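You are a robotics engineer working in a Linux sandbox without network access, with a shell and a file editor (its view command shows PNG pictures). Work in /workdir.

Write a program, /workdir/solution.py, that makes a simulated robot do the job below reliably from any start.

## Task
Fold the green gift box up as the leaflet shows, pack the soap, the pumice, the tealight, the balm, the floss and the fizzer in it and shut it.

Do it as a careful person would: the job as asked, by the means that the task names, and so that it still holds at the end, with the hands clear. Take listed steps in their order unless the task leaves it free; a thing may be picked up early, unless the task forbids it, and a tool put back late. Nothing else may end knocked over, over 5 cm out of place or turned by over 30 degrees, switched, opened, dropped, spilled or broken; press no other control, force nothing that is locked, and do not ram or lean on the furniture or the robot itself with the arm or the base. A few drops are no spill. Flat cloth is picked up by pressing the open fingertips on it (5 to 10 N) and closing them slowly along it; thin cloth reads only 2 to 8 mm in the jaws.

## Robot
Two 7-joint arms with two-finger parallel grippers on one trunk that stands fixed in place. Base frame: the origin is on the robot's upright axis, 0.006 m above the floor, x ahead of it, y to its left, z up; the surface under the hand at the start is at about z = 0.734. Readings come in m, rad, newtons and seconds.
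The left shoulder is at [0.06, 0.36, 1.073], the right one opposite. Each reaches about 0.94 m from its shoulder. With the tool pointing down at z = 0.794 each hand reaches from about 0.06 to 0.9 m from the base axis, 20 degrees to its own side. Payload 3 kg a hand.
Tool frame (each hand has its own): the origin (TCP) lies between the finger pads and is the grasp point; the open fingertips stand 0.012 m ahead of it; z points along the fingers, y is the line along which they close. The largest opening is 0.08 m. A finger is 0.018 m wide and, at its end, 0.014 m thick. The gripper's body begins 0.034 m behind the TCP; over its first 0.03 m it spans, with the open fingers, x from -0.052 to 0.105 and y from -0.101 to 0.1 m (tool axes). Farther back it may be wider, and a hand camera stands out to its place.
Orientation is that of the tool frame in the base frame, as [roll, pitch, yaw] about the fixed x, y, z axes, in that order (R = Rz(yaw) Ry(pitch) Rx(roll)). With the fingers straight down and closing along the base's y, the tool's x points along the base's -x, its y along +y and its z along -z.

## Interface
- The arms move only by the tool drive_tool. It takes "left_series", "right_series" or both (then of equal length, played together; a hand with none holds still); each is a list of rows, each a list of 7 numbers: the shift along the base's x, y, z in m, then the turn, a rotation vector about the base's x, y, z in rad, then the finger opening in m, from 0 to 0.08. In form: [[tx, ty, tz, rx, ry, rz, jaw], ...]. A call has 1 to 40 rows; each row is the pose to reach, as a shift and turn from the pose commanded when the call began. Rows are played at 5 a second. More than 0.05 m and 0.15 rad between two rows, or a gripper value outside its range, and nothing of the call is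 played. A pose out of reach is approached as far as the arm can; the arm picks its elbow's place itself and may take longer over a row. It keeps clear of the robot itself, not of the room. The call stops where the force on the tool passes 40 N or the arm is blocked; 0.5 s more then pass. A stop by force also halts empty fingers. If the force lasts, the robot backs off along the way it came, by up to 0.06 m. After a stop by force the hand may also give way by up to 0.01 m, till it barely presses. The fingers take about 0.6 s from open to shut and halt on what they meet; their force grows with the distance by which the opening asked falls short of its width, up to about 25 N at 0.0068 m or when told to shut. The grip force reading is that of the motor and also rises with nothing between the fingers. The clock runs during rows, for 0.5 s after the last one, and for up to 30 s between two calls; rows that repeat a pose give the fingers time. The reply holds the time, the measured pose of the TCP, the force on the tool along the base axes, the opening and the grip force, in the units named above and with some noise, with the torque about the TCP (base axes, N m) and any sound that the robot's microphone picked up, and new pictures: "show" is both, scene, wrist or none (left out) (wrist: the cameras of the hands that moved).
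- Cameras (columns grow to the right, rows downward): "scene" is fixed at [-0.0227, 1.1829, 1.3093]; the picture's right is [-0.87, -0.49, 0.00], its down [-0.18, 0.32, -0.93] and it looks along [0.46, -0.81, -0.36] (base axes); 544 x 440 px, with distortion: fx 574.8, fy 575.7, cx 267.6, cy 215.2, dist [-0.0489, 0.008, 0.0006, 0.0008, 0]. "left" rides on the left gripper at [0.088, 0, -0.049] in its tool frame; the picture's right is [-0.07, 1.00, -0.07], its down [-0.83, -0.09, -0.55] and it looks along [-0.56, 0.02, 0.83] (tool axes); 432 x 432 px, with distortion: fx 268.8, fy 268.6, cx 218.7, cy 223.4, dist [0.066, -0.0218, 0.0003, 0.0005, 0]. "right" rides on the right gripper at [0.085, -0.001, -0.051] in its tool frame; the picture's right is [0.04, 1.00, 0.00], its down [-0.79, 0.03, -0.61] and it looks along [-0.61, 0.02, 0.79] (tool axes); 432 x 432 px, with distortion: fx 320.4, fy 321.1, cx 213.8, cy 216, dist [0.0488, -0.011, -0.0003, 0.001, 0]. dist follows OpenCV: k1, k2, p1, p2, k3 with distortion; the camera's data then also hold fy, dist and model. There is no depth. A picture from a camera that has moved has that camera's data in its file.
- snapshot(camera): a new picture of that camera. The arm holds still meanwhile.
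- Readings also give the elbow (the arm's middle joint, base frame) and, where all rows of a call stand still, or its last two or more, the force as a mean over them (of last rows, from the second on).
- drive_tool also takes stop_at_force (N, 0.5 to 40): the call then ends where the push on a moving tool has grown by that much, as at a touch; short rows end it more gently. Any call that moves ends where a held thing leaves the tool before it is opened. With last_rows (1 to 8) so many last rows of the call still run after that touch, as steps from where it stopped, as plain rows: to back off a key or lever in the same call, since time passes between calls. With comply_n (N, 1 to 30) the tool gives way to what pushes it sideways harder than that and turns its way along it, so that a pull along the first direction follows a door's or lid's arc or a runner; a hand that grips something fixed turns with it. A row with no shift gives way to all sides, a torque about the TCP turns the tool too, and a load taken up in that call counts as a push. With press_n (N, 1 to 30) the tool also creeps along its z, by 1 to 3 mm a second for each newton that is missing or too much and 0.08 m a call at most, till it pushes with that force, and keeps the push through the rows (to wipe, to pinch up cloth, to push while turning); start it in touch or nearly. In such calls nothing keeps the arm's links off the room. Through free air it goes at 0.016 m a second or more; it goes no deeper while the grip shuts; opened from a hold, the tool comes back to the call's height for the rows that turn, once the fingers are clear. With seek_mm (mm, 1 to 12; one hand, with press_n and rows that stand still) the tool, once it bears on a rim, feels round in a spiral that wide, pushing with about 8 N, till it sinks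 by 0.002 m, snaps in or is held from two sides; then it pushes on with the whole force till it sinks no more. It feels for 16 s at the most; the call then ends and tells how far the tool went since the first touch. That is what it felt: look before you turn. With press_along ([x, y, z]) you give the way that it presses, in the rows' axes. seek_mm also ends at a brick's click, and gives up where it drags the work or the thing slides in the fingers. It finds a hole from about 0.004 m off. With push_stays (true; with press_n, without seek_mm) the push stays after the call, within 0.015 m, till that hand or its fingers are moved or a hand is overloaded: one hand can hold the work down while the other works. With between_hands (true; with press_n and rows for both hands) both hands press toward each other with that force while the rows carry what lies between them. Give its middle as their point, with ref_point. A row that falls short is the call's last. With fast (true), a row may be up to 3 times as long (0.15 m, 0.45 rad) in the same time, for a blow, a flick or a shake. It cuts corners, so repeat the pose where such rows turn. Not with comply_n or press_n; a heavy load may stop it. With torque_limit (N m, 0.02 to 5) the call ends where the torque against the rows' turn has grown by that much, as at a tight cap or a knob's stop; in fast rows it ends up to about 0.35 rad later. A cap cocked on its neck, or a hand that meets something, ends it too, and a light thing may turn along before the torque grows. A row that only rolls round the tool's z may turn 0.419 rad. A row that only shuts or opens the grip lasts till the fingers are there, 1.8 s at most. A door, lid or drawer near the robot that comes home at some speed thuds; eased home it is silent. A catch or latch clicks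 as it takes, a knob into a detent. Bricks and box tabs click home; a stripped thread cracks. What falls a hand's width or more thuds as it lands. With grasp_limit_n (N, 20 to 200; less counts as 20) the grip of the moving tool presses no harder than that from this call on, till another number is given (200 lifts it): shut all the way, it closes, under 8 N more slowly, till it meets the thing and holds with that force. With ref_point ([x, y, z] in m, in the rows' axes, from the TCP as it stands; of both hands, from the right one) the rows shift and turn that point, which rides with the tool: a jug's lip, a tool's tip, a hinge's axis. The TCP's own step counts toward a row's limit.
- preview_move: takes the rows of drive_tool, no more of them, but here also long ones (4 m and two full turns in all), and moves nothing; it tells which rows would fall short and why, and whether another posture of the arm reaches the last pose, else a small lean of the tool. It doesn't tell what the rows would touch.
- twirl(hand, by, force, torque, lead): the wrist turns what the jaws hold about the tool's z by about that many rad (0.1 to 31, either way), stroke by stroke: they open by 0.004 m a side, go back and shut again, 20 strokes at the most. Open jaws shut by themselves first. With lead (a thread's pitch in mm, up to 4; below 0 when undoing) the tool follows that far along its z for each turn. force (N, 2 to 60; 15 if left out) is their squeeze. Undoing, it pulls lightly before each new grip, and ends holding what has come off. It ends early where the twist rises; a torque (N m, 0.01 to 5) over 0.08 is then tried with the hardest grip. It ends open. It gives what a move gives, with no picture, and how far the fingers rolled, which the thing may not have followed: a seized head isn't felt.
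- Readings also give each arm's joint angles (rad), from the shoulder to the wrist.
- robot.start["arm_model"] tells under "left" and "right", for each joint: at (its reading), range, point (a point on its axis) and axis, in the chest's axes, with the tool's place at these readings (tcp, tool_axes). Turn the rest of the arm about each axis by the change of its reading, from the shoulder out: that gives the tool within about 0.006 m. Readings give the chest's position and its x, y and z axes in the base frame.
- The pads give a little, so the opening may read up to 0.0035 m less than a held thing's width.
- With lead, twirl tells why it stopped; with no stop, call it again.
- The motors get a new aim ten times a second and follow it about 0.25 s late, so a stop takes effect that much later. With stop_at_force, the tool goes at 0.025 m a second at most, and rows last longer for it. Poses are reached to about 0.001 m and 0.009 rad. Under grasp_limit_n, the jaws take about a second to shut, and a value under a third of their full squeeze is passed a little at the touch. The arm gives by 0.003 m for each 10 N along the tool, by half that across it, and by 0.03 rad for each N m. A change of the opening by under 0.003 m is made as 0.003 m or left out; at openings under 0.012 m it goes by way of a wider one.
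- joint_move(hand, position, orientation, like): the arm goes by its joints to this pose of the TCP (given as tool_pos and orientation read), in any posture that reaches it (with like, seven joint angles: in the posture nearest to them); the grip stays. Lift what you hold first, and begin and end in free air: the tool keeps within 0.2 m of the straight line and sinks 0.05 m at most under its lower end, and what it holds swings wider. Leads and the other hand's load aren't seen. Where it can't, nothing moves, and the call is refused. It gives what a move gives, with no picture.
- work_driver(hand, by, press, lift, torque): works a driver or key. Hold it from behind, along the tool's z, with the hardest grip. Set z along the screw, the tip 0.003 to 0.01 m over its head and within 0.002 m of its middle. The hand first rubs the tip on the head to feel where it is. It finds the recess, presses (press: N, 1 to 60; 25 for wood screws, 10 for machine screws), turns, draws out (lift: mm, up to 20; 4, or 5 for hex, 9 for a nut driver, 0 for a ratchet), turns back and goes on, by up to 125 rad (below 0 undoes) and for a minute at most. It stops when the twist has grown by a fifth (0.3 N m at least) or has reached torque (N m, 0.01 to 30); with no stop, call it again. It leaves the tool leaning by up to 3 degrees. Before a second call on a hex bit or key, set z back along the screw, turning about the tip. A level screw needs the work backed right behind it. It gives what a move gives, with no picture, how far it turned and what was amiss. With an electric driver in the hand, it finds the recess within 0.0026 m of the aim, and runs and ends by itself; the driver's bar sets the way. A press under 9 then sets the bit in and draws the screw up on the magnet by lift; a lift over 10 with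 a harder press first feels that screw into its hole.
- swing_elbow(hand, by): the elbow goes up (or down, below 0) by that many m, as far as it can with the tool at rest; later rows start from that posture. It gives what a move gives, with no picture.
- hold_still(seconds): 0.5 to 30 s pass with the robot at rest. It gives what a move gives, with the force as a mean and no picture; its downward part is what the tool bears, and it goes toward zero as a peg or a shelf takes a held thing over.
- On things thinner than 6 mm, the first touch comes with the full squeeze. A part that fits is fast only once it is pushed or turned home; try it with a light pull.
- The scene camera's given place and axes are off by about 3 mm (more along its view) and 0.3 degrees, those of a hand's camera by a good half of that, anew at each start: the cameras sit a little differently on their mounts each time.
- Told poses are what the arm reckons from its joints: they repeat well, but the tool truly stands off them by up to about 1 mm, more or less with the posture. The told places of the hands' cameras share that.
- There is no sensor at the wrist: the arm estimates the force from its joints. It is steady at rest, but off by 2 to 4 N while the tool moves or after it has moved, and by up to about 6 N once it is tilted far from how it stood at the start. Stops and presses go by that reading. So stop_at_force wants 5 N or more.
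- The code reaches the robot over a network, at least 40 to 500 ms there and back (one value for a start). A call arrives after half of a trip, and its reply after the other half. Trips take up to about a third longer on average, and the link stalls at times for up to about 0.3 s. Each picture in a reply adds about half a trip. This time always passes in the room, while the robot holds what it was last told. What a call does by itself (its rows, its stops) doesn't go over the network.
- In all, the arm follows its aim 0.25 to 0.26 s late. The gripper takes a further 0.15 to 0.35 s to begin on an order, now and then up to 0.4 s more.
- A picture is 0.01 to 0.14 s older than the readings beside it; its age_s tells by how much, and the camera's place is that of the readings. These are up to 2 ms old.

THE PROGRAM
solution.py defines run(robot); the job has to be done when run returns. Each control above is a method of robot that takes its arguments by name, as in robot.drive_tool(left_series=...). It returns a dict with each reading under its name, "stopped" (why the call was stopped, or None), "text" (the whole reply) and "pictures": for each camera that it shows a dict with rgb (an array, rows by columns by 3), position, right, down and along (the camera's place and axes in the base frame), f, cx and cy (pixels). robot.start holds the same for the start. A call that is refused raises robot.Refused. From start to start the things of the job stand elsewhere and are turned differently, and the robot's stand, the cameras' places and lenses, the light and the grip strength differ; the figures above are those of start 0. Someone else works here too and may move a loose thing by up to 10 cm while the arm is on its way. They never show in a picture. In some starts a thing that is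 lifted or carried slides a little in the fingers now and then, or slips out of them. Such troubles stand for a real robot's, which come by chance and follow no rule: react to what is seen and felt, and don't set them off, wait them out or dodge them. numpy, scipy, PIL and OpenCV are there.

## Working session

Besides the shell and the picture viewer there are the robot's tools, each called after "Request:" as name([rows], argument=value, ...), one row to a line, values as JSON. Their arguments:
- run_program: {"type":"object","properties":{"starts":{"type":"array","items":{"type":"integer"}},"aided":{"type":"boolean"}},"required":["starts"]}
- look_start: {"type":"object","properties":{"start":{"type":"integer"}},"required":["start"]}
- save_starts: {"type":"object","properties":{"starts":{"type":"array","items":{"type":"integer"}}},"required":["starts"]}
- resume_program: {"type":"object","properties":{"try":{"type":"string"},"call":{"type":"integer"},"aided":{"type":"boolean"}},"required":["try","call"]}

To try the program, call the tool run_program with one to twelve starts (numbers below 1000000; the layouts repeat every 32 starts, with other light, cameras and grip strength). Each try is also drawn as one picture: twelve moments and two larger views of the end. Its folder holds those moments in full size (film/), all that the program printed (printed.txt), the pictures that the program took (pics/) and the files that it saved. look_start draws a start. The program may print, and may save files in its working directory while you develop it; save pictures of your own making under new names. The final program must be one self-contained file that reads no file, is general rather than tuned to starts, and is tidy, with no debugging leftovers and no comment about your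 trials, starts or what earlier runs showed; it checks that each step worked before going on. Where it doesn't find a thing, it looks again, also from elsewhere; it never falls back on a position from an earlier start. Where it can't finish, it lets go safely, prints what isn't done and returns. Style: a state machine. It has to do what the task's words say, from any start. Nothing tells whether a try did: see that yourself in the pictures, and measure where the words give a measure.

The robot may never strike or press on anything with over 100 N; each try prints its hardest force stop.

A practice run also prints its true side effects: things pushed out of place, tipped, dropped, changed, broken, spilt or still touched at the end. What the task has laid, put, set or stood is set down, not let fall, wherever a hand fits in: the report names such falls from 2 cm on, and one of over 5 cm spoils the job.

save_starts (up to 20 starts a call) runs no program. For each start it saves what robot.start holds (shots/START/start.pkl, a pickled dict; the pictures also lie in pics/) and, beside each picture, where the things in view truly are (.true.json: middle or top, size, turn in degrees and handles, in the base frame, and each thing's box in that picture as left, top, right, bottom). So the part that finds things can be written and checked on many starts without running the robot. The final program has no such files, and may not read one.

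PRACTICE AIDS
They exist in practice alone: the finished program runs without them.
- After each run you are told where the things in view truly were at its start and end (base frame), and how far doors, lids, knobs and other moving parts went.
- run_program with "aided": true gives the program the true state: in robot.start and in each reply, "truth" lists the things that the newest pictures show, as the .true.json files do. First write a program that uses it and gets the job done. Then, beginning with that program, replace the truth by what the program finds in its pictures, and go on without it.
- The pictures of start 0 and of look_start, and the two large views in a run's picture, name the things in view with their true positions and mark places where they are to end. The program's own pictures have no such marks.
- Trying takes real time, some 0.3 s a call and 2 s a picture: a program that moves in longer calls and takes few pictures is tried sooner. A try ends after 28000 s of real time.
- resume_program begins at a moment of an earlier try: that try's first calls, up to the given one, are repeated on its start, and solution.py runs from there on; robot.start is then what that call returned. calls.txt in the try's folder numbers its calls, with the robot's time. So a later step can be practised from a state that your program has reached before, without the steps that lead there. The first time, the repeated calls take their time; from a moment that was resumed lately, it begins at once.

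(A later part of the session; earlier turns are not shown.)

```bash
cd /workdir; cat src/f_*.py src/g_*.py
```

```text
# ---------------------------------------------------------------- handling the things

SLOTS = {'soap': (-5, -21, 179), 'pumice': (-54, -12, 62), 'tealight': (51, 37, 133),   # x, y and the jaws' line,
         'balm': (-41, 32, 159), 'floss': (49, -16, 44), 'fizzer': (6, 33, 135)}        # with room for the fingers
GRIP_HEIGHT = 6     # of the fingertips above a thing's foot


def fingers(q, rise=0):
    return np.r_[finger(q, -1, rise), finger(q, 1, rise)]


def room_for_fingers(box, points):
    """The least distance from each set of points to the upper edges of the open box's walls and back ears."""
    x, y, _ = np.moveaxis(box.local(points), -1, 0)
    return np.min([89 - abs(x), y + 55.5, 80 - y, np.maximum(44 - abs(x), 59.5 - y)], (0, -1))


def room_for_lid(box, points):
    """The least distance from each set of points to where the wings, the flap and the back wall go."""
    x, y, _ = np.moveaxis(box.local(points), -1, 0)
    return np.min([85 - abs(x), y + 52.3, 59.5 - y], (0, -1))


def is_inside(box, places):
    x, y, _ = np.moveaxis(box.local(places), -1, 0)
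    return (box.folds['front'] > 60) & (abs(x) < 91) & (-64 < y) & (y < 90)


def width_of(thing, heading):
    return np.ptp(thing.outline()[0] @ rz(heading)[:, 1])


def choose_grip(k, thing, others, box, failed):
    """The best pose in which to take the thing: across it, with room for the fingers and the camera; or None."""
    ahead = 180 + np.degrees(np.arctan2(*from_shoulder(k, thing.place)[1::-1]))
    tips, choices = thing.place + (0, 0, GRIP_HEIGHT), []
    neighbours = [other for other in others if other.place[2] + other.size[2] > tips[2] - 2]
    for turn, play in itertools.product(range(0, 360, 10 if thing.round else 90), (18, 8)):
        heading = ahead + 45 * k + wrap(thing.yaw + turn - ahead - 45 * k)
        width = width_of(thing, heading)
        q = leaned(k, pose(tips, heading, jaw=width + play), tips)
        q = shifted(q, (0, 0, max(0, thing.place[2] + 3 - fingers(q)[:, 2].min())))
        at_rim = fingers(q, np.clip(box.origin[2] + 35 - tips[2], 0, 26))
        walls = (room_for_fingers(box, at_rim) if is_inside(box, thing.place) else
                 box.distance(at_rim).min() if box.is_begun() else 99)
        camera = q[:3] + np.array([(105, y, -31) for y in (-15, 0, 15)]) @ axes(q).T
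        height = camera[:, 2].min() - thing.place[2]
        camera_room = min(height - 8, max(height - 22, room_among(others, camera)))
        room = min(8, walls, room_among(neighbours, fingers(q, 12)), camera_room)
        bite = thing.place[2] + thing.size[2] - fingers(opened(q, width))[:, 2].max()
        tried = any(np.linalg.norm(miss[:3] - q[:3]) < 8 and abs(wrap(miss[3] - q[3], 180)) < 25 for miss in failed)
        if walls > -5 and not tried and abs(heading - ahead - 45 * k) < 150:
            choices.append((room + bite / 2 + (play - width) / 4 - abs(heading - 180 - 45 * k) / 60, q))
    return max(choices, key=lambda choice: choice[0])[1] if choices else None


def choose_slot(thing, others, box):
    """The thing as it is to lie in the box: near its slot, or else wherever it and the fingers have room."""
    x, y, line = SLOTS[thing.name]
    near = itertools.product(np.arange(x - 6, x + 7), np.arange(y - 6, y + 7))
    places = np.array([box.point(*xy, 3) for xy in (*near, *itertools.product(range(-68, 69, 4), range(-36, 45, 4)))])
    off = np.linalg.norm(places - box.point(x, y, 3), axis=1)
    choices = []
    for turn in range(-90, 90, 6):
        laid = replace(thing, place=np.zeros(3), yaw=box.yaw + line + 90 + turn)
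        q = pose((0, 0, GRIP_HEIGHT), laid.yaw, jaw=laid.size[1])
        ring, low, high = (places[:, None] + points for points in (laid.outline(24)[0], fingers(q, 8), fingers(q, 26)))
        room = np.minimum(room_among(others, ring), room_for_lid(box, ring))
        room = np.min([room, room_for_fingers(box, high), np.maximum(room_among(others, low), room - 8)], 0)
        score = np.minimum(room, 4) - 3 * np.tanh((off + abs(turn) / 3) / 9)
        choices.append((score.max(), turn, replace(laid, place=places[score.argmax()], score=room[score.argmax()])))
    return max(choices)[2]


def lift_way(box, k, place):
    """Where a carried thing's foot passes between this place and the box's side, clear of walls and lid."""
    x, y, _ = box.local(place)
    if not box.is_begun():
        return [box.point(x, y, 32)]
    if abs(x) < 150 and y < 90:
        return [box.point(x, y, 48), box.point(k * 140, 0, 48)]
    return [box.point(x, y, 32)] + [box.point(k * max(k * x, 240), y, 32), box.point(k * 240, 20, 32)] * int(y > 20)


def set_down(arms, k, goal, play):
    """Lower the held thing until it stands, a little aside if it lands on a rim, and open the jaws by `play`."""
    for aside in (0, 3.5, -3.5):
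        low = shifted(goal, aside * axes(goal)[:, 0] - (0, 0, 0.5))
        above = raised(low, arms.aim[k][2] + 3 * bool(aside))
        try:
            arms.go({k: [raised(arms.aim[k], above[2]), above, low]}, 5, stop_at_force=8)
        except Trouble:
            arms.go({k: opened(arms.aim[k], 0)}, wait=1)
        width = arms.measured(k)[6]
        if width < 10:
            raise Trouble('the thing has left the fingers')
        if arms.measured(k)[2] < goal[2] + 9:
            arms.go({k: opened(arms.aim[k], width + play)}, wait=3)
            return
    raise Trouble('something is under the thing')


def nudge(arms, k, way, tip_over):
    """Press the fingertips on the thing under them and draw it this way; then push it over, if it is to be."""
    with suppress(Trouble):
        arms.go({k: shifted(arms.aim[k], (0, 0, -28))}, 2, stop_at_force=7)
    q = opened(arms.measured(k), 0)
    stages = [(0, -1.5), (1, -1.5)] + [(1, 8), (0, 8), (0, -7), (1.8, -7)] * tip_over
    arms.go({k: [shifted(q, share * way + (0, 0, up)) for share, up in stages]}, 4, stop_at_force=22)
    arms.go({k: shifted(arms.aim[k], (0, 0, 60))}, 15)


# ---------------------------------------------------------------- the job

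SURVEY = ((340, 450, 450, 450), (600, 450, 720, 450), (640, 300, 850, 330),     # the left camera's x and y,
          (640, 160, 850, 70), (560, 160, 640, 130), (450, 160, 460, 160))      # and the x and y that it faces
ROUGH_TABLE = 736                               # the table's height until it has been seen and felt
OVER_EDGE, ON_TABLE, TURNING = 25, 108, 140     # how far behind the table's edge the box is worked on
SIDES = ('left side', 'right side')
EARS = ('left front ear', 'left back ear', 'right front ear', 'right back ear')
FRONT = ('front', 'top', 'inner')
HINGES, WINGS = ('back', 'lid'), ('left wing', 'right wing')
LID = (*HINGES, *WINGS, 'flap')
WINGS_IN = 125      # how far the lid has turned once its wings are between the sides


class Job:
    """The state machine. A state looks, does what is still to do and returns the state to go on with:

    find_box > feel_table > check_cameras > check_hands > raise_sides > turn_ears > fold_front > crease_lid
    > pack > shut_lid > check_lid. A state that has worked on the box returns itself, so that its work is checked.
    """

    def __init__(self, robot):
        self.arms, self.tries = Arms(robot), Counter()
        self.table, self.edge, self.edge_range, self.first_views = ROUGH_TABLE, None, None, []
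        self.box, self.unchanged = None, []     # the box as it should be, and as it may be if the last stroke failed
        self.things, self.fallen, self.failed_grips = {}, set(), []
        self.to_do = ['fold the box', 'pack the things', 'shut the box']

    def run(self):
        state = self.find_box
        try:
            while state:
                try:
                    state = state()
                except Trouble as trouble:
                    print(f'{state.__name__}: {trouble}')
                    self.let_go()
                    self.insist(state.__name__.replace('_', ' '), 24 if state == self.pack else 10)
                    state = self.check_lid if state == self.shut_lid else state
        except Exception as reason:     # whatever ends the job early, the hands let go first
            self.let_go()
            print(f"Stopped: {reason}. Not done: {', '.join(self.to_do)}.")

    def may_try(self, what, times):
        """Count a try; tells whether it is within so many."""
        self.tries[what] += 1
        return self.tries[what] <= times

    def insist(self, what, times):
        """Count a try at something that has to work, and give up after so many."""
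        if not self.may_try(what, times):
            raise GiveUp(f'could not {what}')

    def expect(self, folds):
        """Note what the next stroke is to bring about; gives the box as it is before that."""
        sprung_back = self.box.folded({name: 0.6 * angle for name, angle in folds.items()})
        self.unchanged, self.box = [self.box] + [sprung_back] * bool(folds), self.box.folded(folds)
        return self.unchanged[0]

    # -- states

    def find_box(self):
        """Look over the table for the flat blank."""
        self.first_views = self.survey()
        blank = Box((0, 0, self.table), 0).found_in(self.first_views)
        if blank is None:
            raise Trouble('the flat box is not to be seen')
        self.box = blank.snapped(self.first_views, z_spread=30)
        self.edge_range, self.table = [200, self.box.origin[0]], self.box.origin[2]
        del self.tries['feel for the edge']
        return self.feel_table

    def feel_table(self):
        """Feel for table just behind the edge that was seen, and for air just before it."""
        if not self.may_try('feel for the edge', 3):
            return self.find_box
        self.edge = find_table_edge([self.first_views[:2], self.first_views[2:]], self.table, *self.edge_range)
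        self.note_survey(self.first_views)

        def room(k, x):
            point = self.edge.point(k * x, -5)[None]
            return min(room_among(self.things.values(), point), self.box.distance(point)[0], 45) - abs(x - 170) / 100

        spots = {k: max(range(120, 380, 10), key=lambda x: room(k, x)) for k in SIDE}

        def touches(y, *depths):
            self.arms.travel({k: self.edge.side(k, x, y, 25) for k, x in spots.items()}, self.table + 60)
            self.arms.go({k: self.edge.side(k, x, y, 10) for k, x in spots.items()}, 6)
            for depth in depths:
                self.arms.go({k: self.edge.side(k, x, y, -depth) for k, x in spots.items()}, 2, wait=1)
                if max(map(self.arms.held_up, SIDE)) > 3.5:
                    break
            return [self.arms.held_up(k) > 1.5 for k in SIDE]

        if not all(touches(-5, 3, 6, 9, 12)):
            self.edge_range[0] = self.edge.origin[0] + 4
            raise Trouble("the table's edge is farther than it looked")
        self.table = self.edge.origin[2] = self.box.origin[2] = np.mean([self.arms.measured(k)[2] for k in SIDE]) - TIP
        if any(touches(-24, 5)):
            self.edge_range[1] = self.edge.origin[0] - 4
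            raise Trouble("the table's edge is nearer than it looked")
        return self.check_cameras

    def check_cameras(self):
        """Learn from the blank how the cameras sit on the hands."""
        self.hover(ELBOWS_UP)
        views = self.arms.look()
        blank = self.box.fitted(views)
        earlier = self.first_views if np.linalg.norm(blank.origin - self.box.origin) < 7 else self.survey()
        self.arms.camera_errors = camera_errors(blank, earlier + views)
        return self.check_hands

    def check_hands(self):
        """Learn from the blank how far wide elbows put the hands off."""
        self.hover(ELBOWS_UP)
        self.see_box(())
        self.hover(ELBOWS_WIDE)
        for k, view in zip(SIDE, self.arms.look()):
            self.arms.correct(k, hand_error(self.box, view))
        return self.raise_sides

    def raise_sides(self):
        """Stand both sides up, with the blank's front over the table's edge."""
        self.see_box([name for name in SIDES + EARS if self.box.folds[name]])
        for k, side in SIDE.items():
            step = f'raise the {side} side'
            if self.box.folds[f'{side} side'] < (84, 80, 76, 65)[self.tries[step]]:
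                if self.is_ready(OVER_EDGE, k, slack=1):
                    self.insist(step, 3)
                    box = self.expect({f'{side} side': 92, f'{side} front ear': -33, f'{side} back ear': -33})
                    raise_side(self.arms, box, k, 9 * self.tries[step])
                return self.raise_sides
        return self.turn_ears

    def turn_ears(self):
        """Turn the sides' four ears inward."""
        self.see_box(SIDES + EARS)
        for k, side in reversed(SIDE.items()):
            ears = {end: name for end, name in ((-1, f'{side} front ear'), (1, f'{side} back ear'))
                    if self.box.folds[name] < 62}
            if ears:
                if self.is_ready(ON_TABLE, k):
                    self.insist(f'turn the {side} ears in', 3)
                    fold_ears(self.arms, self.expect(dict.fromkeys(ears.values(), 85)), k, list(ears))
                return self.turn_ears
        self.slide_box(ON_TABLE, -1)    # taking it between the hands stands the sides straight again
        return self.fold_front

    def fold_front(self):
        """Roll the front wall over the ears and press its tabs into the floor until they click."""
        self.see_box(SIDES + FRONT if self.box.folds['front'] else SIDES)
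        step, rolled = 'fold the front wall and seat its tabs', self.box.folds['front'] > 80
        if rolled and ('click' in self.arms.sounds or not self.may_try('press the tabs again', 2)):
            self.box = self.box.folded(dict.fromkeys(FRONT + SIDES + ('left front ear', 'right front ear'), 90))
            return self.crease_lid
        if self.is_ready(ON_TABLE, -1):
            self.insist(step, 6)
            box, self.arms.sounds = self.expect(dict.fromkeys(FRONT, 90)), ''
            (straddle_front if rolled else roll_front)(self.arms, box, -1)
            lock_front(self.arms, box, -1)
        return self.fold_front

    def crease_lid(self):
        """Raise the back wall and bend the lid's wings and flap inward."""
        if self.box.folds['flap']:
            self.see_box(LID, lift=50)
        else:
            self.see_box(HINGES + WINGS if self.box.folds['back'] else ())
        nearer = nearer_hand(self.box.point(0, 220))
        for k, name in ((1, 'right wing'), (-1, 'left wing'), (nearer, 'flap')):
            if self.box.folds[name] < 25:
                if self.is_ready(ON_TABLE):
                    self.insist(f'crease the {name}', 3)
                    box = self.expect({name: 56, 'back': 33 if name == 'flap' else 44})
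                    (crease_flap if name == 'flap' else crease_wing)(self.arms, box, k)
                return self.crease_lid
        self.to_do = ['pack the things', 'shut the box']
        return self.pack

    def pack(self):
        """Lay the next thing into the box, until all are seen to lie well in it."""
< truncated lines 294-343 >
...urvey'] - 1) % 3)
        self.arms.go({k: raised(q, self.table + 330) for k, q in self.arms.aim.items()})
        views = []
        for x, y, to_x, to_y in SURVEY:
            self.arms.go({k: self.arms.facing(k, (x, -k * (y + aside), self.table + 410), (to_x, -k * to_y, self.table))
                          for k in SIDE}, 45)
            views += self.arms.look()
        return views

    def hover(self, postures=None, lift=0):
        """Bring both hands to where their cameras see the box from either side; lifted, they see all of the lid."""
        x, y, _ = self.edge.local(self.box.point(0, 50 + 0.7 * lift))
        frame = Frame(self.edge.point(x, max(y, 75)), self.edge.yaw)
        self.arms.settle({k: leaned(k, frame.side(k, 110, 0, 195 + lift, 0, 80), frame.origin) for k in SIDE},
                         self.table + 110, postures)

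    def see_box(self, names, lift=0):
        """Look at the box, and update its place and the named creases."""
        for attempt in range(4):
            self.hover(lift=60 if attempt == 2 else lift)
            views = self.arms.look()
            box = self.box.fitted(views, names)
            box = max([box] + [other.fitted(views, names) for other in self.unchanged], key=lambda b: b.merit(views))
            if box.support(views) > 0.4:
                moved, self.box, self.unchanged = np.linalg.norm(box.origin - self.box.origin), box, []
                if moved < 30:
                    return views
            elif attempt == 2:
                self.hover(ELBOWS_UP)
                self.box = self.box.found_in(self.survey()) or self.box
        raise Trouble("the box doesn't look as it should")

    def is_on_table(self, places):
        depth = self.edge.local(places)[..., 1]
        return (depth > 0) & (depth < 520) & (np.linalg.norm(places[..., :2], axis=-1) < 980)

    def note(self, found):
        """Note where these things lie on the table, unless an overturned thing may have been taken for them."""
        for name, thing in found.items():
            packed = name not in self.fallen and is_inside(self.box, self.things.get(name, thing).place)
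            if not packed and room_among([other for other in self.others(thing) if other.plain], thing.place[None]) > 0:
                self.things[name] = thing

    def note_survey(self, views, wanted=None):
        """Note the things in these views; a fallen one that is wanted may be known by its outline alone."""
        middles = [view.eye + view.axes[:, 2] * (self.table - view.eye[2]) / view.axes[2, 2] for view in views]
        patches = [Patch(view, middle, 300) for view, middle in zip(views, middles)]
        found = find_things(patches, self.is_on_table)
        self.note(found)
        if wanted in self.fallen - set(found):
            others = self.others(self.things[wanted])
            allowed = [self.is_on_table(patch.places) & patch.is_free(others) for patch in patches]
            match = best_match(wanted, patches, allowed, FACES[0])
            if match.score > GOOD_OUTLINE:
                self.things[wanted] = match

    def see_contents(self, views):
        """The things that lie in the box, less those that fell and want a closer look."""
        found = find_things([Patch(view, self.box.point(0, 10, 3), 120) for view in views],
                            lambda places: is_inside(self.box, places))
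        found |= {name: thing for name, thing in self.things.items()
                  if thing.plain and is_inside(self.box, thing.place)}
        contents = {name: thing.snapped(views, self.things.get(name, thing).scale)
                    for name, thing in found.items() if name not in self.fallen}
        self.things.update(contents)
        return contents

    def others(self, thing):
        return [other for other in self.things.values() if other.name != thing.name]

    def lies_well(self, thing):
        """Whether the thing lies flat on the box's floor and leaves room for the lid."""
        return thing.flat and thing.place[2] < self.table + 6 and room_for_lid(self.box, thing.outline()[0]) > -2

    def reach(self, k, q):
        """Bring one hand to this pose, while the other one stands clear."""
        self.arms.travel({k: q, -k: self.edge.side(-k, 400, 150, 195, 0, 80)}, self.table + 135)

    def look_down(self, place, aside=0):
        k = nearer_hand(place)
        q = pose((place[0], place[1] - k * aside, self.table + 215), 180 + 90 * k, -20, 0, 80, self.arms.mounts[k][0])
        self.reach(k, leaned(k, q, place))
        return self.arms.look([k])[0]

    def see_near(self, last):
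        """The thing as it now lies near its last known place, or None."""
        floor = vec(*last.place[:2], self.table + 3 * is_inside(self.box, last.place))
        views = [self.look_down(floor)]
        if last.name in self.fallen or last.plain or is_inside(self.box, floor):
            views.append(self.look_down(floor, 90))
            return (find_fallen(last.name, views, floor, self.others(last))
                    or find_fallen(last.name, views[::-1], floor, self.others(last)))
        found = find_things([Patch(views[0], floor, 150)], self.is_on_table)
        self.note(found)
        return found[last.name].snapped(views) if last.name in found else None

    def see_thing(self, name):
        """Where the thing lies now: where it was last seen, or wherever a new survey shows it."""
        for _ in range(4):
            last = self.things.get(name)
            thing = last and self.see_near(last)
            if not thing or not self.is_on_table(thing.place):
                self.fallen |= {name} & set(self.things)
                self.note_survey(self.survey(), name)
                continue
            self.things[name] = thing
            if np.linalg.norm((thing.place - last.place)[:2]) < 30:
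                return thing
        raise Trouble(f'the {name} is not to be seen')

    # -- making room

    def stand(self, depth, k):
        """Where the box is to stand: square to the edge, within reach and not too near the shoulder on side k."""
        aside = next((x for x in range(0, 70, 5)
                      if not k or np.linalg.norm(from_shoulder(k, self.edge.point(k * (240 - x), -30))) > 305), 70)
        return Frame(self.edge.point(-k * aside, min(depth, max(85, 580 - self.edge.origin[0]))), self.edge.yaw)

    def is_ready(self, depth, k=0, slack=2):
        """Whether the box and the arms are ready for a stroke of hand k; if not, takes a step toward that."""
        x, y, _ = self.stand(depth, k).local(self.box.origin)
        slack *= max(1, self.tries['slide the box into place'] / 3)
        if abs(x) > 12 * slack or abs(y) > 5 * slack or abs(wrap(self.box.yaw - self.edge.yaw)) > 2.5 * slack:
            self.slide_box(depth, k)
            return False
        del self.tries['slide the box into place']
        self.hover(ELBOWS_WIDE)
        return True

    def slide_box(self, depth, k):
        """Clear the way and slide the box toward its stand; large turns are made in steps, well on the table."""
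        turn = wrap(self.box.yaw + 90)
        goal = self.stand(depth if abs(turn) < 50 else ON_TABLE, k)
        if abs(turn) > 100:
            goal = Frame(self.edge.point(0, TURNING), -90 + 90 * np.sign(turn))
        way = [self.box.toward(goal, share) for share in np.linspace(0, 1, 11)]
        if 'pack the things' not in self.to_do or not self.clear(way):
            self.insist('slide the box into place', 9)
            self.hover(ELBOWS_WIDE)
            box, self.box = self.expect({}), Box(way[-1].origin, way[-1].yaw, self.box.folds)
            if box.lid_turn() > 15:
                return draw(self.arms, box, way)
            come_beside(self.arms, box)
            if self.may_try('feel beside the box', 1):
                feel_beside(self.arms, box)
            slide(self.arms, box, way)

    def room_from_work(self, places, way):
        """How far these places lie outside of where the hands work and where the box is to slide."""
        x, y, _ = self.edge.local(places).T
        left, right = (self.edge.local(self.stand(0, k).origin)[0] for k in (1, -1))
        rooms = [np.max([0.6 * left - 245 - x, x - 0.6 * right - 245, y - 400], 0)]
        for frame in way:
            x, y, _ = frame.local(places).T
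            rooms += [Box(frame.origin, frame.yaw, self.box.folds).distance(places) - 42,
                      np.hypot(abs(x) - 145, y - 25) - 62]
        return np.min(rooms, 0)

    def clear(self, way):
        """Put aside the things that lie in the way; tells whether there were any."""
        while len(self.things) < len(KINDS) and self.may_try('find all the things', 2):
            self.note_survey(self.survey())
        in_the_way = [thing for thing in self.things.values()
                      if not is_inside(self.box, thing.place) and self.room_from_work(thing.place, way) < 0]
        if in_the_way:
            self.hover(ELBOWS_UP)
        for thing in sorted(in_the_way, key=lambda thing: thing.place[0]):
            self.insist(f'put the {thing.name} aside', 6)
            self.move_thing(self.see_thing(thing.name), way)
        return bool(in_the_way)

    def free_place(self, k, thing, others, way):
        """A place near the thing that is within reach and clear of the work and of the others."""
        places = np.array([self.edge.point(k * x, y) for x in range(260, 580, 15) for y in range(80, 340, 15)])
        ends = [-400, 400] + [other.place[1] for other in self.things.values()]
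        rooms = [self.room_from_work(places, way) - 20, (room_among(others, places[:, None]) - 70) / 2,
                 REACH - 60 - np.array([np.linalg.norm(from_shoulder(k, place)) for place in places]),
                 places[:, 1] - min(ends), max(ends) - places[:, 1]]
        return places[np.argmax(np.minimum(rooms, 0).sum(0) - np.linalg.norm(places - thing.place, axis=1) / 30)]

    # -- carrying

    def move_thing(self, thing, way, into_box=False):
        """Carry the thing into the box, or else to a free place from which it can be packed."""
        k, others = nearer_hand(thing.place), self.others(thing)
        grip = choose_grip(k, thing, others, self.box, self.failed_grips) if thing.flat else None
        if grip is None:
            return self.set_free(k, thing)
        across = thing.round or abs(wrap(grip[3] - thing.yaw, 180)) < 10
        if into_box and across and np.abs(grip[4:6]).max() < 1:
            laid = choose_slot(thing, [other for other in others if is_inside(self.box, other.place)], self.box)
            goal = pose(laid.place + (0, 0, GRIP_HEIGHT), 180 + 22 * k + wrap(laid.yaw - 22 * k, 180))
        else:
            laid = replace(thing, place=self.free_place(k, thing, others, way))
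            goal = opened(shifted(grip, laid.place - thing.place), 0)
        self.take(k, thing, grip)
        return self.carry(k, laid, goal)

    def set_free(self, k, thing):
        """Nudge a thing that stands on its edge or lies in a corner toward where it has the most room."""
        def room(way):
            place = (thing.place + way)[None]
            walls = (room_for_lid(self.box, place) if is_inside(self.box, thing.place) else
                     min(self.box.distance(place)[0], self.edge.local(place)[0, 1]))
            return min(walls, 60) + min(room_among(self.others(thing), place), 30) / 2

        way = max((rz(thing.yaw + turn)[:, 1] * 28 for turn in range(0, 360, 45 if thing.flat else 180)), key=room)
        above = thing.place + (0, 0, thing.size[2] + 18) + 2 * unit(way)
        self.reach(k, leaned(k, pose(above, 180 + 45 * k + wrap(thing.yaw + 90 - 45 * k, 180)), above))
        self.fallen.add(thing.name)
        nudge(self.arms, k, way, not thing.flat)

    def take(self, k, thing, grip):
        """Grip the thing, if it is still there, and check the grip by its width."""
        self.reach(k, shifted(grip, (0, 0, 55)))
        patch = Patch(self.arms.look([k])[0], thing.place, 70)
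        near = np.linalg.norm(patch.places - thing.place, axis=2) < 9
        if (patch.search(thing.name, near, thing.face if thing.plain else None).score < 0.3
                and self.may_try(f'look again for the {thing.name}', 3)):
            raise Trouble(f'the {thing.name} is no longer under the hand')
        self.failed_grips.append(grip)
        with suppress(Trouble):
            self.arms.go({k: grip}, 5, stop_at_force=12)
        if np.linalg.norm((self.arms.aim[k] - grip)[:3]) > 5:
            raise Trouble(f'the fingers find no room beside the {thing.name}')
        grip = self.arms.aim[k]
        self.arms.go({k: opened(grip, 0)}, wait=3, grasp_limit_n=20)
        if abs(self.arms.measured(k)[6] + 1 - width_of(thing, grip[3])) > 6:
            self.arms.go({k: grip}, wait=2)
            raise Trouble(f'the {thing.name} is not in the grip as it should be')
        self.arms.load = k, thing, opened(self.failed_grips.pop(), 0)

    def carry(self, k, laid, goal):
        """Carry what the hand holds to where it is to lie, and set it down there."""
        start, lead = opened(self.arms.aim[k], 0), goal[:3] - laid.place
        self.arms.go({k: [np.r_[point + lead, start[3:]] for point in lift_way(self.box, k, start[:3] - lead)]
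                      + [np.r_[point + lead, goal[3:]] for point in lift_way(self.box, k, laid.place)[::-1]]}, 24)
        set_down(self.arms, k, goal, 5 if is_inside(self.box, laid.place) else 16)
        self.things[laid.name], self.arms.load = laid, None
        self.fallen.discard(laid.name)
        self.arms.go({k: shifted(self.arms.aim[k], (0, 0, 60))}, 15, grasp_limit_n=200)

    def let_go(self):
        """Put back what is carried, open the hands and draw them clear."""
        if self.arms.load:
            k, thing, grip = self.arms.load
            with suppress(Trouble):
                self.arms.go({k: opened(self.arms.aim[k], 0)}, wait=3)
                if self.arms.measured(k)[6] > 10:
                    self.carry(k, thing, grip)
        if self.arms.load:
            if self.arms.measured(k)[6] > 10:
                with suppress(Trouble):
                    self.arms.go({k: shifted(self.arms.aim[k], (0, 0, -55))}, 5, stop_at_force=8)
            self.things[thing.name] = replace(thing, place=vec(*self.arms.aim[k][:2], self.table))
            self.fallen.add(thing.name)
            self.arms.load = None
        for k in SIDE:
            with suppress(Trouble):
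                q = opened(self.arms.aim[k], max(25, self.arms.measured(k)[6] + 4))
                self.arms.go({k: q}, wait=3, grasp_limit_n=200)
        for k in SIDE:
            with suppress(Trouble):
                q = self.arms.aim[k]
                back = shifted(q, -40 * axes(q)[:, 2] * (q[2] < self.table + 170))
                self.arms.go({k: [back, raised(back, self.table + 170)]}, 10)


def run(robot):
    Job(robot).run()
```

```bash
cd /workdir; sed -n 165,235p src/g_job.py; cat src/c_things.py
```

```text
        if self.box.folds['flap']:
            self.see_box(LID, lift=50)
        else:
            self.see_box(HINGES + WINGS if self.box.folds['back'] else ())
        nearer = nearer_hand(self.box.point(0, 220))
        for k, name in ((1, 'right wing'), (-1, 'left wing'), (nearer, 'flap')):
            if self.box.folds[name] < 25:
                if self.is_ready(ON_TABLE):
                    self.insist(f'crease the {name}', 3)
                    box = self.expect({name: 56, 'back': 33 if name == 'flap' else 44})
                    (crease_flap if name == 'flap' else crease_wing)(self.arms, box, k)
                return self.crease_lid
        self.to_do = ['pack the things', 'shut the box']
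        return self.pack

    def pack(self):
        """Lay the next thing into the box, until all are seen to lie well in it."""
        contents = self.see_contents(self.see_box(HINGES))
        if not self.is_ready(ON_TABLE, slack=5):
            return self.pack
        fallen_in = [name for name in self.fallen if is_inside(self.box, self.things[name].place)]
        for name in [*fallen_in, *KINDS]:
            if name not in contents or not self.lies_well(contents[name]) and self.may_try(f'tidy the {name}', 2):
                self.insist(f'pack the {name}', 10)
                self.hover(ELBOWS_UP)
                thing = self.see_thing(name)
                if not self.lies_well(thing) or name in self.fallen and self.may_try(f'lay the {name} anew', 4):
                    self.move_thing(thing, [], into_box=True)
                else:
                    self.fallen.discard(name)
                return self.pack
        self.to_do = ['shut the box']
        return self.shut_lid

    def shut_lid(self):
        """Lower the lid with its wings inside, tuck its flap in and press it home."""
        self.insist('shut the lid', 5)
        self.hover(ELBOWS_WIDE)
        box = self.expect(dict.fromkeys(LID, 90))
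        k = 1 if (wrap(box.yaw + 90) > 0) == (box.origin[0] > 500) else -1     # so that the other arm has room
        if box.lid_turn() < WINGS_IN:
            lower_lid(self.arms, box, k)
        else:
            self.arms.go({k: at_front(box, k, -110, 115)})
        tuck_flap(self.arms, box, k)
        press_lid(self.arms, box, k)
        return self.check_lid

    def check_lid(self):
        """End the job if the lid lies level and neither a wing nor the flap sticks out."""
        views = self.see_box(HINGES)
        if self.box.lid_turn() < WINGS_IN:
            self.see_box(LID, lift=50)
            return self.shut_lid if self.is_ready(ON_TABLE, slack=5) else self.check_lid
        shut = self.box.folded(dict.fromkeys(LID, 90))
        left_out = any(shut.folded({name: 10}).cover(views) > shut.cover(views) for name in (*WINGS, 'flap'))
        if left_out or self.box.lid_turn() < 176:
            return self.shut_lid
        print('The box is folded, packed and shut.')
        return None

    # -- looking

    def survey(self):
        """Views of the whole table; each survey is taken from a little elsewhere."""
        self.tries['survey'] += 1
        aside = 40 * ((self.tries['survey'] - 1) % 3)
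        self.arms.go({k: raised(q, self.table + 330) for k, q in self.arms.aim.items()})
        views = []
        for x, y, to_x, to_y in SURVEY:
            self.arms.go({k: self.arms.facing(k, (x, -k * (y + aside), self.table + 410), (to_x, -k * to_y, self.table))
# ---------------------------------------------------------------- seeing the things

@dataclass
class Kind:
    size: tuple         # length, width, height
    corner: float       # radius of the corners seen from above; None for an oval or a disc
    rim: tuple          # log(red / green) and log(green / blue) near the rim, and how far each strays
    core: tuple = None  # the same for a label in the middle


KINDS = {'soap': Kind((54, 36, 18), 3, (0.31, -0.09, 0.14, 0.14)),
         'pumice': Kind((56, 37, 19.3), None, (0, -0.02, 0.1, 0.11)),
         'tealight': Kind((38, 38, 16), None, (0.03, 0.09, 0.1, 0.13)),
         'balm': Kind((43, 43, 18.3), None, (-0.5, -0.47, 0.42, 0.28)),
         'floss': Kind((46.3, 40.2, 17.2), 5, (0, 0.02, 0.11, 0.14), (-0.58, -0.03, 0.3, 0.18)),
         'fizzer': Kind((42, 42, 19), None, (0.11, 0.92, 0.16, 0.42))}
GOOD_MATCH, GOOD_OUTLINE = 0.42, 0.6
FACES = ((0, 1, 2), (0, 2, 1), (1, 2, 0))   # which sizes lie along, across and upright: flat, on edge, on end


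@dataclass
class Thing:
    name: str
    place: np.ndarray   # the middle of its foot
    yaw: float = 0.0    # the direction of its length
    scale: float = 1.0
    face: tuple = FACES[0]
    plain: bool = False     # known by its outline alone, as when it lies upside down
    score: float = 0.0

    @property
    def size(self):
        return np.take(KINDS[self.name].size, self.face) * vec(self.scale, self.scale, 1)

    @property
    def flat(self):
        return self.face == FACES[0]

    @property
    def round(self):
        return self.size[0] == self.size[1]

    def outline(self, count=48):
        """Evenly spread points round its foot, and the normals there."""
        half, corner = self.size[:2] / 2, KINDS[self.name].corner if self.flat else 3
        turn = np.arange(1, 362, 2)
        ring = np.c_[cosd(turn), sind(turn)]
        ring = ring * half if corner is None else np.sign(ring) * (half - corner) + corner * ring
        way = np.r_[0, np.cumsum(np.linalg.norm(np.diff(ring, axis=0), axis=1))]
        marks = (np.arange(count) + 0.5) * way[-1] / count
        before, after = (np.column_stack([np.interp(marks + by, way, values) for values in ring.T]) @ rz(self.yaw).T[:2]
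                         for by in (-0.3, 0.3))
        return self.place + (before + after) / 2, np.cross(unit(after - before), (0, 0, 1))

    def distance(self, points):
        """How far the points lie outside of it, seen from above."""
        ring, normals = self.outline(24)
        return np.max(points @ normals.T - np.sum(ring * normals, 1), -1)

    def contrast(self, view):
        """How well the view shows the outline of its top and the near side of its foot."""
        ring, normals = self.outline()
        near = np.clip(3 * np.sum(unit(view.eye - ring) * normals, 1), 0, 0.7)
        points, normals = np.r_[ring + (0, 0, self.size[2]), ring], np.r_[normals, normals]
        inner, outer = view.project(points - 1.4 * normals), view.project(points + 0.6 * normals)
        rise = np.column_stack([read(image, inner) - read(image, outer) for image in np.moveaxis(view.colour, 2, 0)])
        sharp = np.tanh(np.linalg.norm(rise * WEIGHTS, axis=1) / 0.5) * view.shows(outer)
        return np.mean(sharp * np.r_[np.ones(len(ring)), near])

    def snapped(self, views, scale=None):
        """The thing moved onto the sharpest outline close by, and scaled to it unless its scale is given."""
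        def moved(by):
            return replace(self, place=self.place + (*by[:2], 0), yaw=self.yaw + 3 * by[2],
                           scale=scale or np.clip(1 + 0.03 * by[3], 0.9, 1.1))

        def misfit(by):
            return -sum(moved(by).contrast(view) for view in views)

        start = min(itertools.product(range(-6, 7, 2), range(-6, 7, 2), [0], (-1.2, 1.2)), key=misfit)
        options = {'initial_simplex': start + np.eye(5, 4, -1), 'xatol': 0.05, 'fatol': 1e-3}
        return moved(minimize(misfit, start, method='Nelder-Mead', options=options).x)


def room_among(things, points):
    """The least distance from each set of points to any of the things."""
    return np.min([thing.distance(points).min(-1) for thing in things] + [np.full(points.shape[:-2], 99)], 0)


class Patch:
    """A square of a view, laid out at the height of a thing's top."""

    def __init__(self, view, middle, reach, height=18, cell=2.0):
        xs, ys = (np.arange(at - reach, at + reach, cell) for at in middle[:2])
        self.places = np.dstack([*np.meshgrid(xs, ys, indexing='ij'), np.full((len(xs), len(ys)), middle[2])])
        self.cell, self.pad = cell, int(40 / cell)
        image, self.known = view.plan(view.colour, xs, ys, middle[2] + height)
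        self.colour = cv2.GaussianBlur(image, (0, 0), 0.8)
        dx, dy = np.gradient(self.colour * np.float32(WEIGHTS), cell, axis=(0, 1))
        rises = [np.linalg.norm(dx * cosd(angle) + dy * sind(angle), axis=2) for angle in range(0, 180, 15)]
        self.sharp = [self.padded(np.tanh(np.maximum(across - along, 0) / 0.05))
                      for across, along in zip(rises, rises[6:] + rises[:6])]

    def padded(self, image):
        return np.pad(np.float32(image * self.known), self.pad)

    def mean(self, images, offsets):
        """For each cell, the mean of the images at these offsets from it."""
        cells = np.round(offsets[:, :2] / self.cell).astype(int) + self.pad
        rows, columns = self.known.shape
        return sum(image[i:i + rows, j:j + columns] for image, (i, j) in zip(images, cells)) / len(cells)

    def tint(self, hue):
        """How well each cell has this colour, from 0 to 1."""
        stray = np.sum(((self.colour[..., 1:] - hue[:2]) / hue[2:]) ** 2, 2)
        return self.padded(1 / (1 + (stray / 2.5) ** 2))

    def is_beside(self, things):
        return room_among(things, self.places[:, :, None]) > 0

    def is_free(self, things):
        """Which cells show neither these things nor the green card."""
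        return self.is_beside(things) & (self.colour[..., 1] > -0.15)

    def search(self, name, allowed, face=None):
        """The best match among the allowed cells: lying flat and in its colours, or else by this face's outline."""
        kind = KINDS[name]
        best = model = Thing(name, np.zeros(3), face=face or FACES[0], plain=bool(face))
        rim, core = self.tint(kind.rim), self.tint(kind.core or kind.rim)
        for yaw, scale in itertools.product([0] if model.round else range(0, 180, 10), (0.95, 1.01, 1.07)):
            ring, normals = replace(model, yaw=yaw, scale=scale).outline(32)
            turns = np.round(np.degrees(np.arctan2(normals[:, 1], normals[:, 0])) / 15).astype(int) % 12
            score = self.mean([self.sharp[turn] for turn in turns], ring) ** 2 * allowed
            if face is None:
                score *= self.mean([rim] * 16, 0.82 * ring[::2]) * self.mean([core] * 8, 0.4 * ring[::4])
            cell = np.unravel_index(score.argmax(), score.shape)
            if score[cell] > best.score:
                best = replace(model, place=self.places[cell], yaw=yaw, score=score[cell])
        return best


def best_match(name, patches, allowed, face=None):
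    matches = [patch.search(name, cells, face) for patch, cells in zip(patches, allowed)]
    return max(matches, key=lambda thing: thing.score)


def find_things(patches, is_allowed):
    """The things that these patches show, by name; a place goes to the thing that matches it best."""
    allowed, found = [is_allowed(patch.places) for patch in patches], {}
    matches = [best_match(name, patches, allowed) for name in KINDS]
    while matches and (best := max(matches, key=lambda thing: thing.score)).score > GOOD_MATCH:
        found[best.name] = best
        allowed = [cells & (np.linalg.norm(patch.places - best.place, axis=2) > 30)
                   for patch, cells in zip(patches, allowed)]
        matches = [thing if np.linalg.norm(thing.place - best.place) > 30 else best_match(thing.name, patches, allowed)
                   for thing in matches if thing is not best]
    return found


def find_fallen(name, views, floor, others):
    """A thing in the first view that may lie aslant, on top of others, upside down or on its edge; or None."""
    matches = []
    for face, rise in [(None, rise) for rise in (0, 9, 18)] + [(face, 0) for face in FACES]:
        patch = Patch(views[0], floor + (0, 0, rise), 150, KINDS[name].size[face[2] if face else 2])
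        allowed = patch.is_free(others) if face else patch.is_beside([other for other in others if other.plain])
        match = patch.search(name, allowed, face)
        if match.score > (GOOD_OUTLINE if face else GOOD_MATCH):
            matches.append(match.snapped(views))
    return max(matches, key=lambda thing: np.sqrt(thing.score) * sum(map(thing.contrast, views)), default=None)
```

```bash
cd /workdir/dev; cat lay.py lay2.py corners2.py placed.py
```

```text
import numpy as np, sys, time, pickle
from scipy.optimize import minimize
TH=np.arange(72)*2*np.pi/72; U=np.c_[np.cos(TH),np.sin(TH)]
IT={'soap':(28.5,19,5),'pumice':(29.5,19.7,-1),'floss':(24.6,21.2,6),'tealight':(20,20,20),'balm':(22.6,22.6,22.6),'fizzer':(22,22,22)}
def sup(c,a,A,B,r):
    u,v=np.cos(TH-a),np.sin(TH-a)
    return U@c+(np.hypot(A*u,B*v) if r<0 else (A-r)*np.abs(u)+(B-r)*np.abs(v)+r)
def dist(p,q): return np.max(-(p+np.roll(q,36)))
EARS=[sup(np.array([k*70,75.]),0,24,15.5,0) for k in (-1,1)]
def cons(x,order,long,drop):
    S=[];F=[];out=[]
    for i,n in enumerate(order):
        c,a=x[3*i:3*i+2],x[3*i+2]; A,B,r=IT[n]; s=sup(c,a,A,B,r)
        ga,w=(a,A) if n in long else (a+np.pi/2,B); d=np.array([np.cos(ga),np.sin(ga)])
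        out+=[85-s[0],85-s[36],52.3-s[54],59.5-s[18]]
        for k in (-1,1):
            lo=sup(c+k*d*(w+8),ga,8,9,2); hi=sup(c+k*d*(w+11),ga,11,10,2)
            out+=[89-hi[0],89-hi[36],55.5-hi[54],74-lo[18]]+[dist(hi,e) for e in EARS]
            if i<6-drop: out+=[dist(lo,t) for t in S]
        out+=[dist(s,t) for t in S]; S.append(s)
    return np.array(out)-x[-1]
if __name__=='__main__':
    drop=int(sys.argv[1]); rng=np.random.default_rng(); t=time.time(); res=[]
    while time.time()-t<float(sys.argv[2]):
        if res and rng.random()<0.6:
            _,order,long,x=res[rng.integers(min(len(res),8))]; order=list(order); x=x.copy(); i,j=rng.choice(6,2,replace=False)
            m=rng.integers(3)
            if m<2: order[i],order[j]=order[j],order[i]
            if m==1: x[3*i:3*i+3],x[3*j:3*j+3]=x[3*j:3*j+3].copy(),x[3*i:3*i+3].copy()
            x[3*i+2]+=rng.integers(4)*np.pi/4
        else:
            order=list(rng.permutation(list(IT))); long=[n for n in ('soap','floss') if rng.random()<0.4]
            P=rng.permutation([(-58,4),(58,4),(-28,-28),(28,-28),(-28,35),(28,35)] if rng.random()<.5 else [(-50,-25),(0,-25),(50,-25),(-50,30),(0,30),(50,30)])
            x=np.r_[np.c_[P,rng.integers(4,size=6)*np.pi/4+.02].ravel(),-10]
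        sc=np.r_[np.tile([1,1,.04],6),1]
        r=minimize(lambda y:-y[-1]*10,x/sc,jac=lambda y:-10*np.eye(19)[-1],constraints=dict(type='ineq',fun=lambda y:cons(y*sc,order,long,drop)),method='SLSQP',options=dict(maxiter=30))
        x=r.x*sc; x[-1]=0; x[-1]=cons(x,order,long,drop).min(); res.append((x[-1],[str(o) for o in order],long,x)); res.sort(key=lambda r:-r[0])
    print('drop',drop,len(res))
    for r in res[:3]: print(round(r[0],1),r[2],[(n,*np.round(r[3][3*i:3*i+2]).astype(int).tolist(),int(np.degrees(r[3][3*i+2]+(0 if n in r[2] else np.pi/2))%180)) for i,n in enumerate(r[1])])
from lay import *
order=['soap','pumice','tealight','balm','floss','fizzer']
rng=np.random.default_rng(); t=time.time(); res=[]
while time.time()-t<420:
    if len(res)>40 and rng.random()<0.6:
        _,long,x=res[rng.integers(min(len(res),10))]; x=x.copy(); i,j=rng.choice(6,2,replace=False)
        if rng.random()<.6: x[3*i:3*i+2],x[3*j:3*j+2]=x[3*j:3*j+2].copy(),x[3*i:3*i+2].copy()
        x[3*i+2]+=rng.integers(4)*np.pi/4
        if rng.random()<.3: long=[n for n in ('soap','floss') if rng.random()<0.4]
    else:
        long=[n for n in ('soap','floss') if rng.random()<0.4]
        P=rng.permutation([(-58,4),(58,4),(-28,-28),(28,-28),(-28,35),(28,35)] if rng.random()<.5 else [(-50,-25),(0,-25),(50,-25),(-50,30),(0,30),(50,30)])
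        x=np.r_[np.c_[P,rng.integers(4,size=6)*np.pi/4+.02].ravel(),-10]
    sc=np.r_[np.tile([1,1,.04],6),1]
    r=minimize(lambda y:-y[-1]*10,x/sc,jac=lambda y:-10*np.eye(19)[-1],constraints=dict(type='ineq',fun=lambda y:cons(y*sc,order,long,0)),method='SLSQP',options=dict(maxiter=30))
    x=r.x*sc; x[-1]=0; x[-1]=cons(x,order,long,0).min()
    if all(abs(x[-1]-q[0])>.02 for q in res[:10]): res.append((x[-1],long,x)); res.sort(key=lambda r:-r[0])
print(len(res))
for r in res[:3]: print(round(r[0],1),r[1],[(n,*np.round(r[2][3*i:3*i+2]).astype(int).tolist(),int(np.degrees(r[2][3*i+2]+(0 if n in r[1] else np.pi/2))%180)) for i,n in enumerate(order)])
import pickle,glob,re,sys
from main import *
from collections import defaultdict
np.set_printoptions(precision=1,suppress=True,linewidth=200)
D=defaultdict(list)
def ext(n,c,a,s):
    hy,hx=((abs(s[0]*sind(a))+abs(s[1]*cosd(a)),abs(s[0]*cosd(a))+abs(s[1]*sind(a))) if KINDS[n].corner else (np.hypot(s[0]*sind(a),s[1]*cosd(a)),np.hypot(s[0]*cosd(a),s[1]*sind(a))))
    return np.array([c[1]-hy+52.3,86.5-abs(c[0])-hx])
for f in sorted(glob.glob('/workdir/runs/*/looks.pkl')):
    if f[14:17] not in sys.argv[1:]: continue
    S=pickle.load(open(f.replace('looks','states'),'rb')); N=min(n for n,s in S.items() if s['state']=='shut_lid'); J=pickle.loads(S[N]['job'])
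    l=[l for l in pickle.load(open(f,'rb')) if l['n']<=N][-1]; T=l['T']
    b=T['box']; B=Box((*(1000*np.array(b['centre'][:2])),1000*b['foot_top_z'][0]),b['yaw'])
    for n in KINDS:
        t=T[n]; e=J['things'][n]
        D[n].append(np.r_[ext(n,B.local(1000*np.array(t['centre'])),t['yaw']-B.yaw,500*np.array(t['size'])),ext(n,J['box'].local(e.place),e.yaw-J['box'].yaw,e.size/2)])
for n,a in D.items():
    a=np.array(a); d=a[:,2:]-a[:,:2]; print(n,'front',np.percentile(a[:,0],[0,10,50]),'side',np.percentile(a[:,1],[0,10,50]),'seen-true',d.mean(0),d.std(0),d.max(0))
a=np.array(D['floss']); print(a[np.argsort(a[:,:2].min(1))[:8]])
import pickle,glob,re,sys
from main import *
from collections import defaultdict
np.set_printoptions(precision=1,suppress=True,linewidth=200)
D=defaultdict(list); ex=[]
for f in sorted(glob.glob('/workdir/runs/*/looks.pkl')):
    if f[14:17] not in sys.argv[1:]: continue
    log=open(f.replace('looks.pkl','log.txt')).read(); first={}; last={}; hand={}; est={}
    for l in pickle.load(open(f,'rb')):
        T=l['T']
        if 'box' not in T or l['box'] is None: continue
        b=T['box']; B=Box((*(1000*np.array(b['centre'][:2])),1000*b['foot_top_z'][0]),b['yaw'],l['box'].folds)
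        for n in KINDS:
            if n not in l['fresh']: continue
            p=1000*np.array(T[n]['centre'])
            if not is_inside(B,p): hand[n]=nearer_hand(p); first.pop(n,0)
            elif 'box' in l['fresh']: last[n]=B.local(p)[:2]; first.setdefault(n,last[n])
    for n in KINDS:
        m=re.findall(r'saw '+n[:4]+r'.*\n  slot \[(.*)\] room (\S+)',log); plan=np.fromstring(m[-1][0],sep=' ')+SLOTS[n][:2]
        D[n,hand[n]].append(np.r_[first[n]-plan,last[n]-first[n],float(m[-1][1])])
for key in sorted(D,key=lambda k:list(KINDS).index(k[0])):
    a=np.array(D[key]); print(key,len(a),'set',a[:,:2].mean(0),'sd',a[:,:2].std(0),'max',abs(a[:,:2]).max(0),'| later',a[:,2:4].mean(0),'sd',a[:,2:4].std(0),'max',abs(a[:,2:4]).max(0),'room',np.percentile(a[:,4],[0,50]))
```

```bash
cd /workdir; sed -n 195,307p src/e_strokes.py
```

```text
    take_front(arms, box, -k, box.side(k, 160, 110, 130, 20, 80))
    if back < 35:
        tipping = [swung(front_grip(box, -k), box.point(0, -65.5), box.turn[:, 0], angle) for angle in (0, 10, 20)]
        arms.go({-k: tipping}, turn=4)
        arms.go({k: [under(37, 140, 28), under(37)]}, 15)
        arms.go({-k: tipping[::-1]}, turn=4)
    else:
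        arms.go({k: [under(37, 140, 28), under(min(back - 9, 37), 115), under(min(back - 9, 37))]}, 15)
    arms.go({-k: front_grip(box, -k, 10)})
    arms.go({k: [under(50), under(65), under(80, 98, 30), under(90, 96, 25, radius=138)]}, 10, wait=5)
    arms.go({k: [under(90, 96, 25, jaw, 138) for jaw in (70, 60, 50, 40, 30, 20, 12)] + [pinching(0)]}, wait=4)
    arms.go({k: list(map(pinching, range(15, 106, 15)))}, wait=12)
    arms.go({k: [pinching(80), pinching(60), pinching(60, 25)]}, wait=3)
    arms.go({k: pinching(60, 25, 60)}, 10)
    arms.go({k: box.side(k, 130, 50, 190, 5, 30)})
    leave_front(arms, box, -k)


def crease_flap(arms, box, k):
    """Pinch the lid's flap from above and bend it inward."""
    def pinching(angle, jaw=0, roll=0, out=0, up=0):
        y, z = 64 + 156.3 * cosd(angle) + out, 1.5 + 156.3 * sind(angle) + up
        return box.side(k, 45, y, z, 10, jaw, (0, 0, TIP + 4), roll)

    slope = box.folds['back'] + 0.76 * box.folds['lid']
    take_front(arms, box, -k, pinching(slope, 70, 0, 10, 70))
    arms.go({-k: front_grip(box, -k, 10), k: pinching(slope, 70, 0, 10)}, 15)
    arms.go({k: [pinching(slope, jaw, 0, min(10, jaw / 2 - 1.5)) for jaw in (50, 35, 28, 22, 16, 10, 3, 0)]}, wait=3)
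    arms.go({k: [pinching(35, roll=15), pinching(22, roll=35)]}, 8, 5, wait=12)
    arms.go({k: [pinching(35), pinching(35, 40)]}, 8, 5, wait=3)
    arms.go({k: pinching(45, 40, up=70)}, 10)
    leave_front(arms, box, -k)


def ridge(slope):
    """Where (y, z) the crease between lid and flap is while the back wall stands and the lid slopes so."""
    return vec(64 - 118.3 * cosd(slope), 41 + 118.3 * sind(slope))


def lower_lid(arms, box, k):
    """Swing the lid over by its flap and lead it down with the wings squeezed between the sides."""
    def holding(z):
        return box.side(-k, 20, -60, z, 38, at=OUTER_EDGE, swing=-58)

    def leading(yz, x=48):
        return leaned(k, box.side(k, x, *yz, 0, 66, (HALF, -33, TIP), -27, -90), box.point(k * x, *yz))

    def on_flap(back, lid, radius=13):
        turns = np.cumsum([back, lid, 60, -90])
        return vec(64, 1.5) + vec(38, 118.3, radius, 1.5) @ np.c_[cosd(turns), sind(turns)]

    def on_ridge(slope, squeeze=0):
        return leading(ridge(slope) + sag - (slope / 8, 0), 48 - squeeze)

    def on_wing(slope, squeeze=0):
        return box.side(-k, 107 - squeeze, *(ridge(slope) + sag - (0, 32)), 4, at=(-HALF, -THICK, TIP))

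    def squeezing(squeeze, *slopes):
        return {k: [on_ridge(slope, squeeze) for slope in slopes], -k: [on_wing(slope, squeeze) for slope in slopes]}

    soft = 0.9 * max(box.folds['lid'], 0)       # a lid that has been bent before gives way sooner than the back wall
    start, sag = on_flap(box.folds['back'], box.folds['lid']), soft * vec(0.6, -0.15)
    stages = [on_flap(back - soft, lid + soft, radius) for back, lid, radius in (
        (45, 2, 13), (57, 5, 13), (69, 8, 13), (80, 12, 13), (87, 17, 13), (90, 25, 11))]
    arms.go({-k: [holding(110), holding(52)], k: [leading(start + (22, 70)), leading(start + (22, 0))]})
    arms.go({-k: holding(31)}, 2.5)
    arms.go({k: [leading(start)] + [leading(yz) for yz in stages if yz[0] < start[0] - 5] + [on_ridge(54)]}, 9)
    arms.go({-k: [holding(70), box.side(-k, 145, -58, 85, 12, swing=-28), on_wing(54, -43), on_wing(54)]}, 20)
    for squeeze in SQUEEZES:
        arms.go(squeezing(squeeze, 54), 4)
        with suppress(Trouble):                 # a wing that stands on a side's edge stops the way down
            arms.go(squeezing(squeeze, 44, 34, 23.5), 4, stop_at_force=12)
            break
    arms.go({hand: shifted(q, hand * (squeeze - 8) * box.turn[:, 0]) for hand, q in arms.aim.items()}, 4)
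    if squeeze != SQUEEZES[0]:
        raise Trouble('the lid caught on its way down, which may have moved the box')


def at_front(box, k, y, z):
    return box.side(k, 15, y, z, 15, 80, INNER_EDGE, swing=-90)


def tuck_flap(arms, box, k):
    """While one hand cages the lid and the back wall, the other pushes the flap in behind the front wall."""
    def caging(slope, up=0, back=0):
        q = box.side(-k, -8, 65.5, 0, 8, 80, (-HALF, 40, TIP), -22, 45)
        _, y, z = box.local(finger(q, -k)).T
        return shifted(q, box.turn @ (0, back, up + np.max(41 + (64 - y) * sind(slope) / cosd(slope) - z)))

    def on_flap(angle):
        c, s = cosd(angle - 20), sind(angle - 20)
        return at_front(box, k, *(ridge(20) + (-22 * c - 1.5 * s, -1.5 - 22 * s + 1.5 * c)))

    arms.go({-k: [raised(arms.aim[-k], box.origin[2] + 110), caging(20, 60, 24), caging(20, 6, 24)]}, 15)
    arms.go({-k: caging(20)}, 3)
    arms.go({k: [raised(arms.aim[k], box.origin[2] + 115), at_front(box, k, -72, 100), at_front(box, k, -72, 78)]}, 15)
    arms.go({k: list(map(on_flap, (60, 75, 90, 112)))}, 4, wait=1)
    arms.go({k: at_front(box, k, -49, 44), -k: caging(10, -2)}, 2, wait=1)
    if arms.held_up(-k) > 6:
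        arms.go({-k: caging(20, 10, 5)}, 8)
        raise Trouble("the flap doesn't go in")
    arms.go({k: [at_front(box, k, -62, 50), at_front(box, k, -62, 80)], -k: caging(6, -2)}, 8)
    arms.go({-k: caging(6, 10, 5)}, 8)
    arms.go({-k: shifted(caging(6, 110, 10), -60 * k * box.turn[:, 0])}, 15)


def press_lid(arms, box, k):
    """Press the lid home near its front."""
    arms.go({k: [at_front(box, k, -40, 80), at_front(box, k, -40, 62)]}, 12)
    arms.go({k: at_front(box, k, -40, 39.5)}, 2.5, wait=6)
    arms.go({k: at_front(box, k, -40, 100)}, 12)
```

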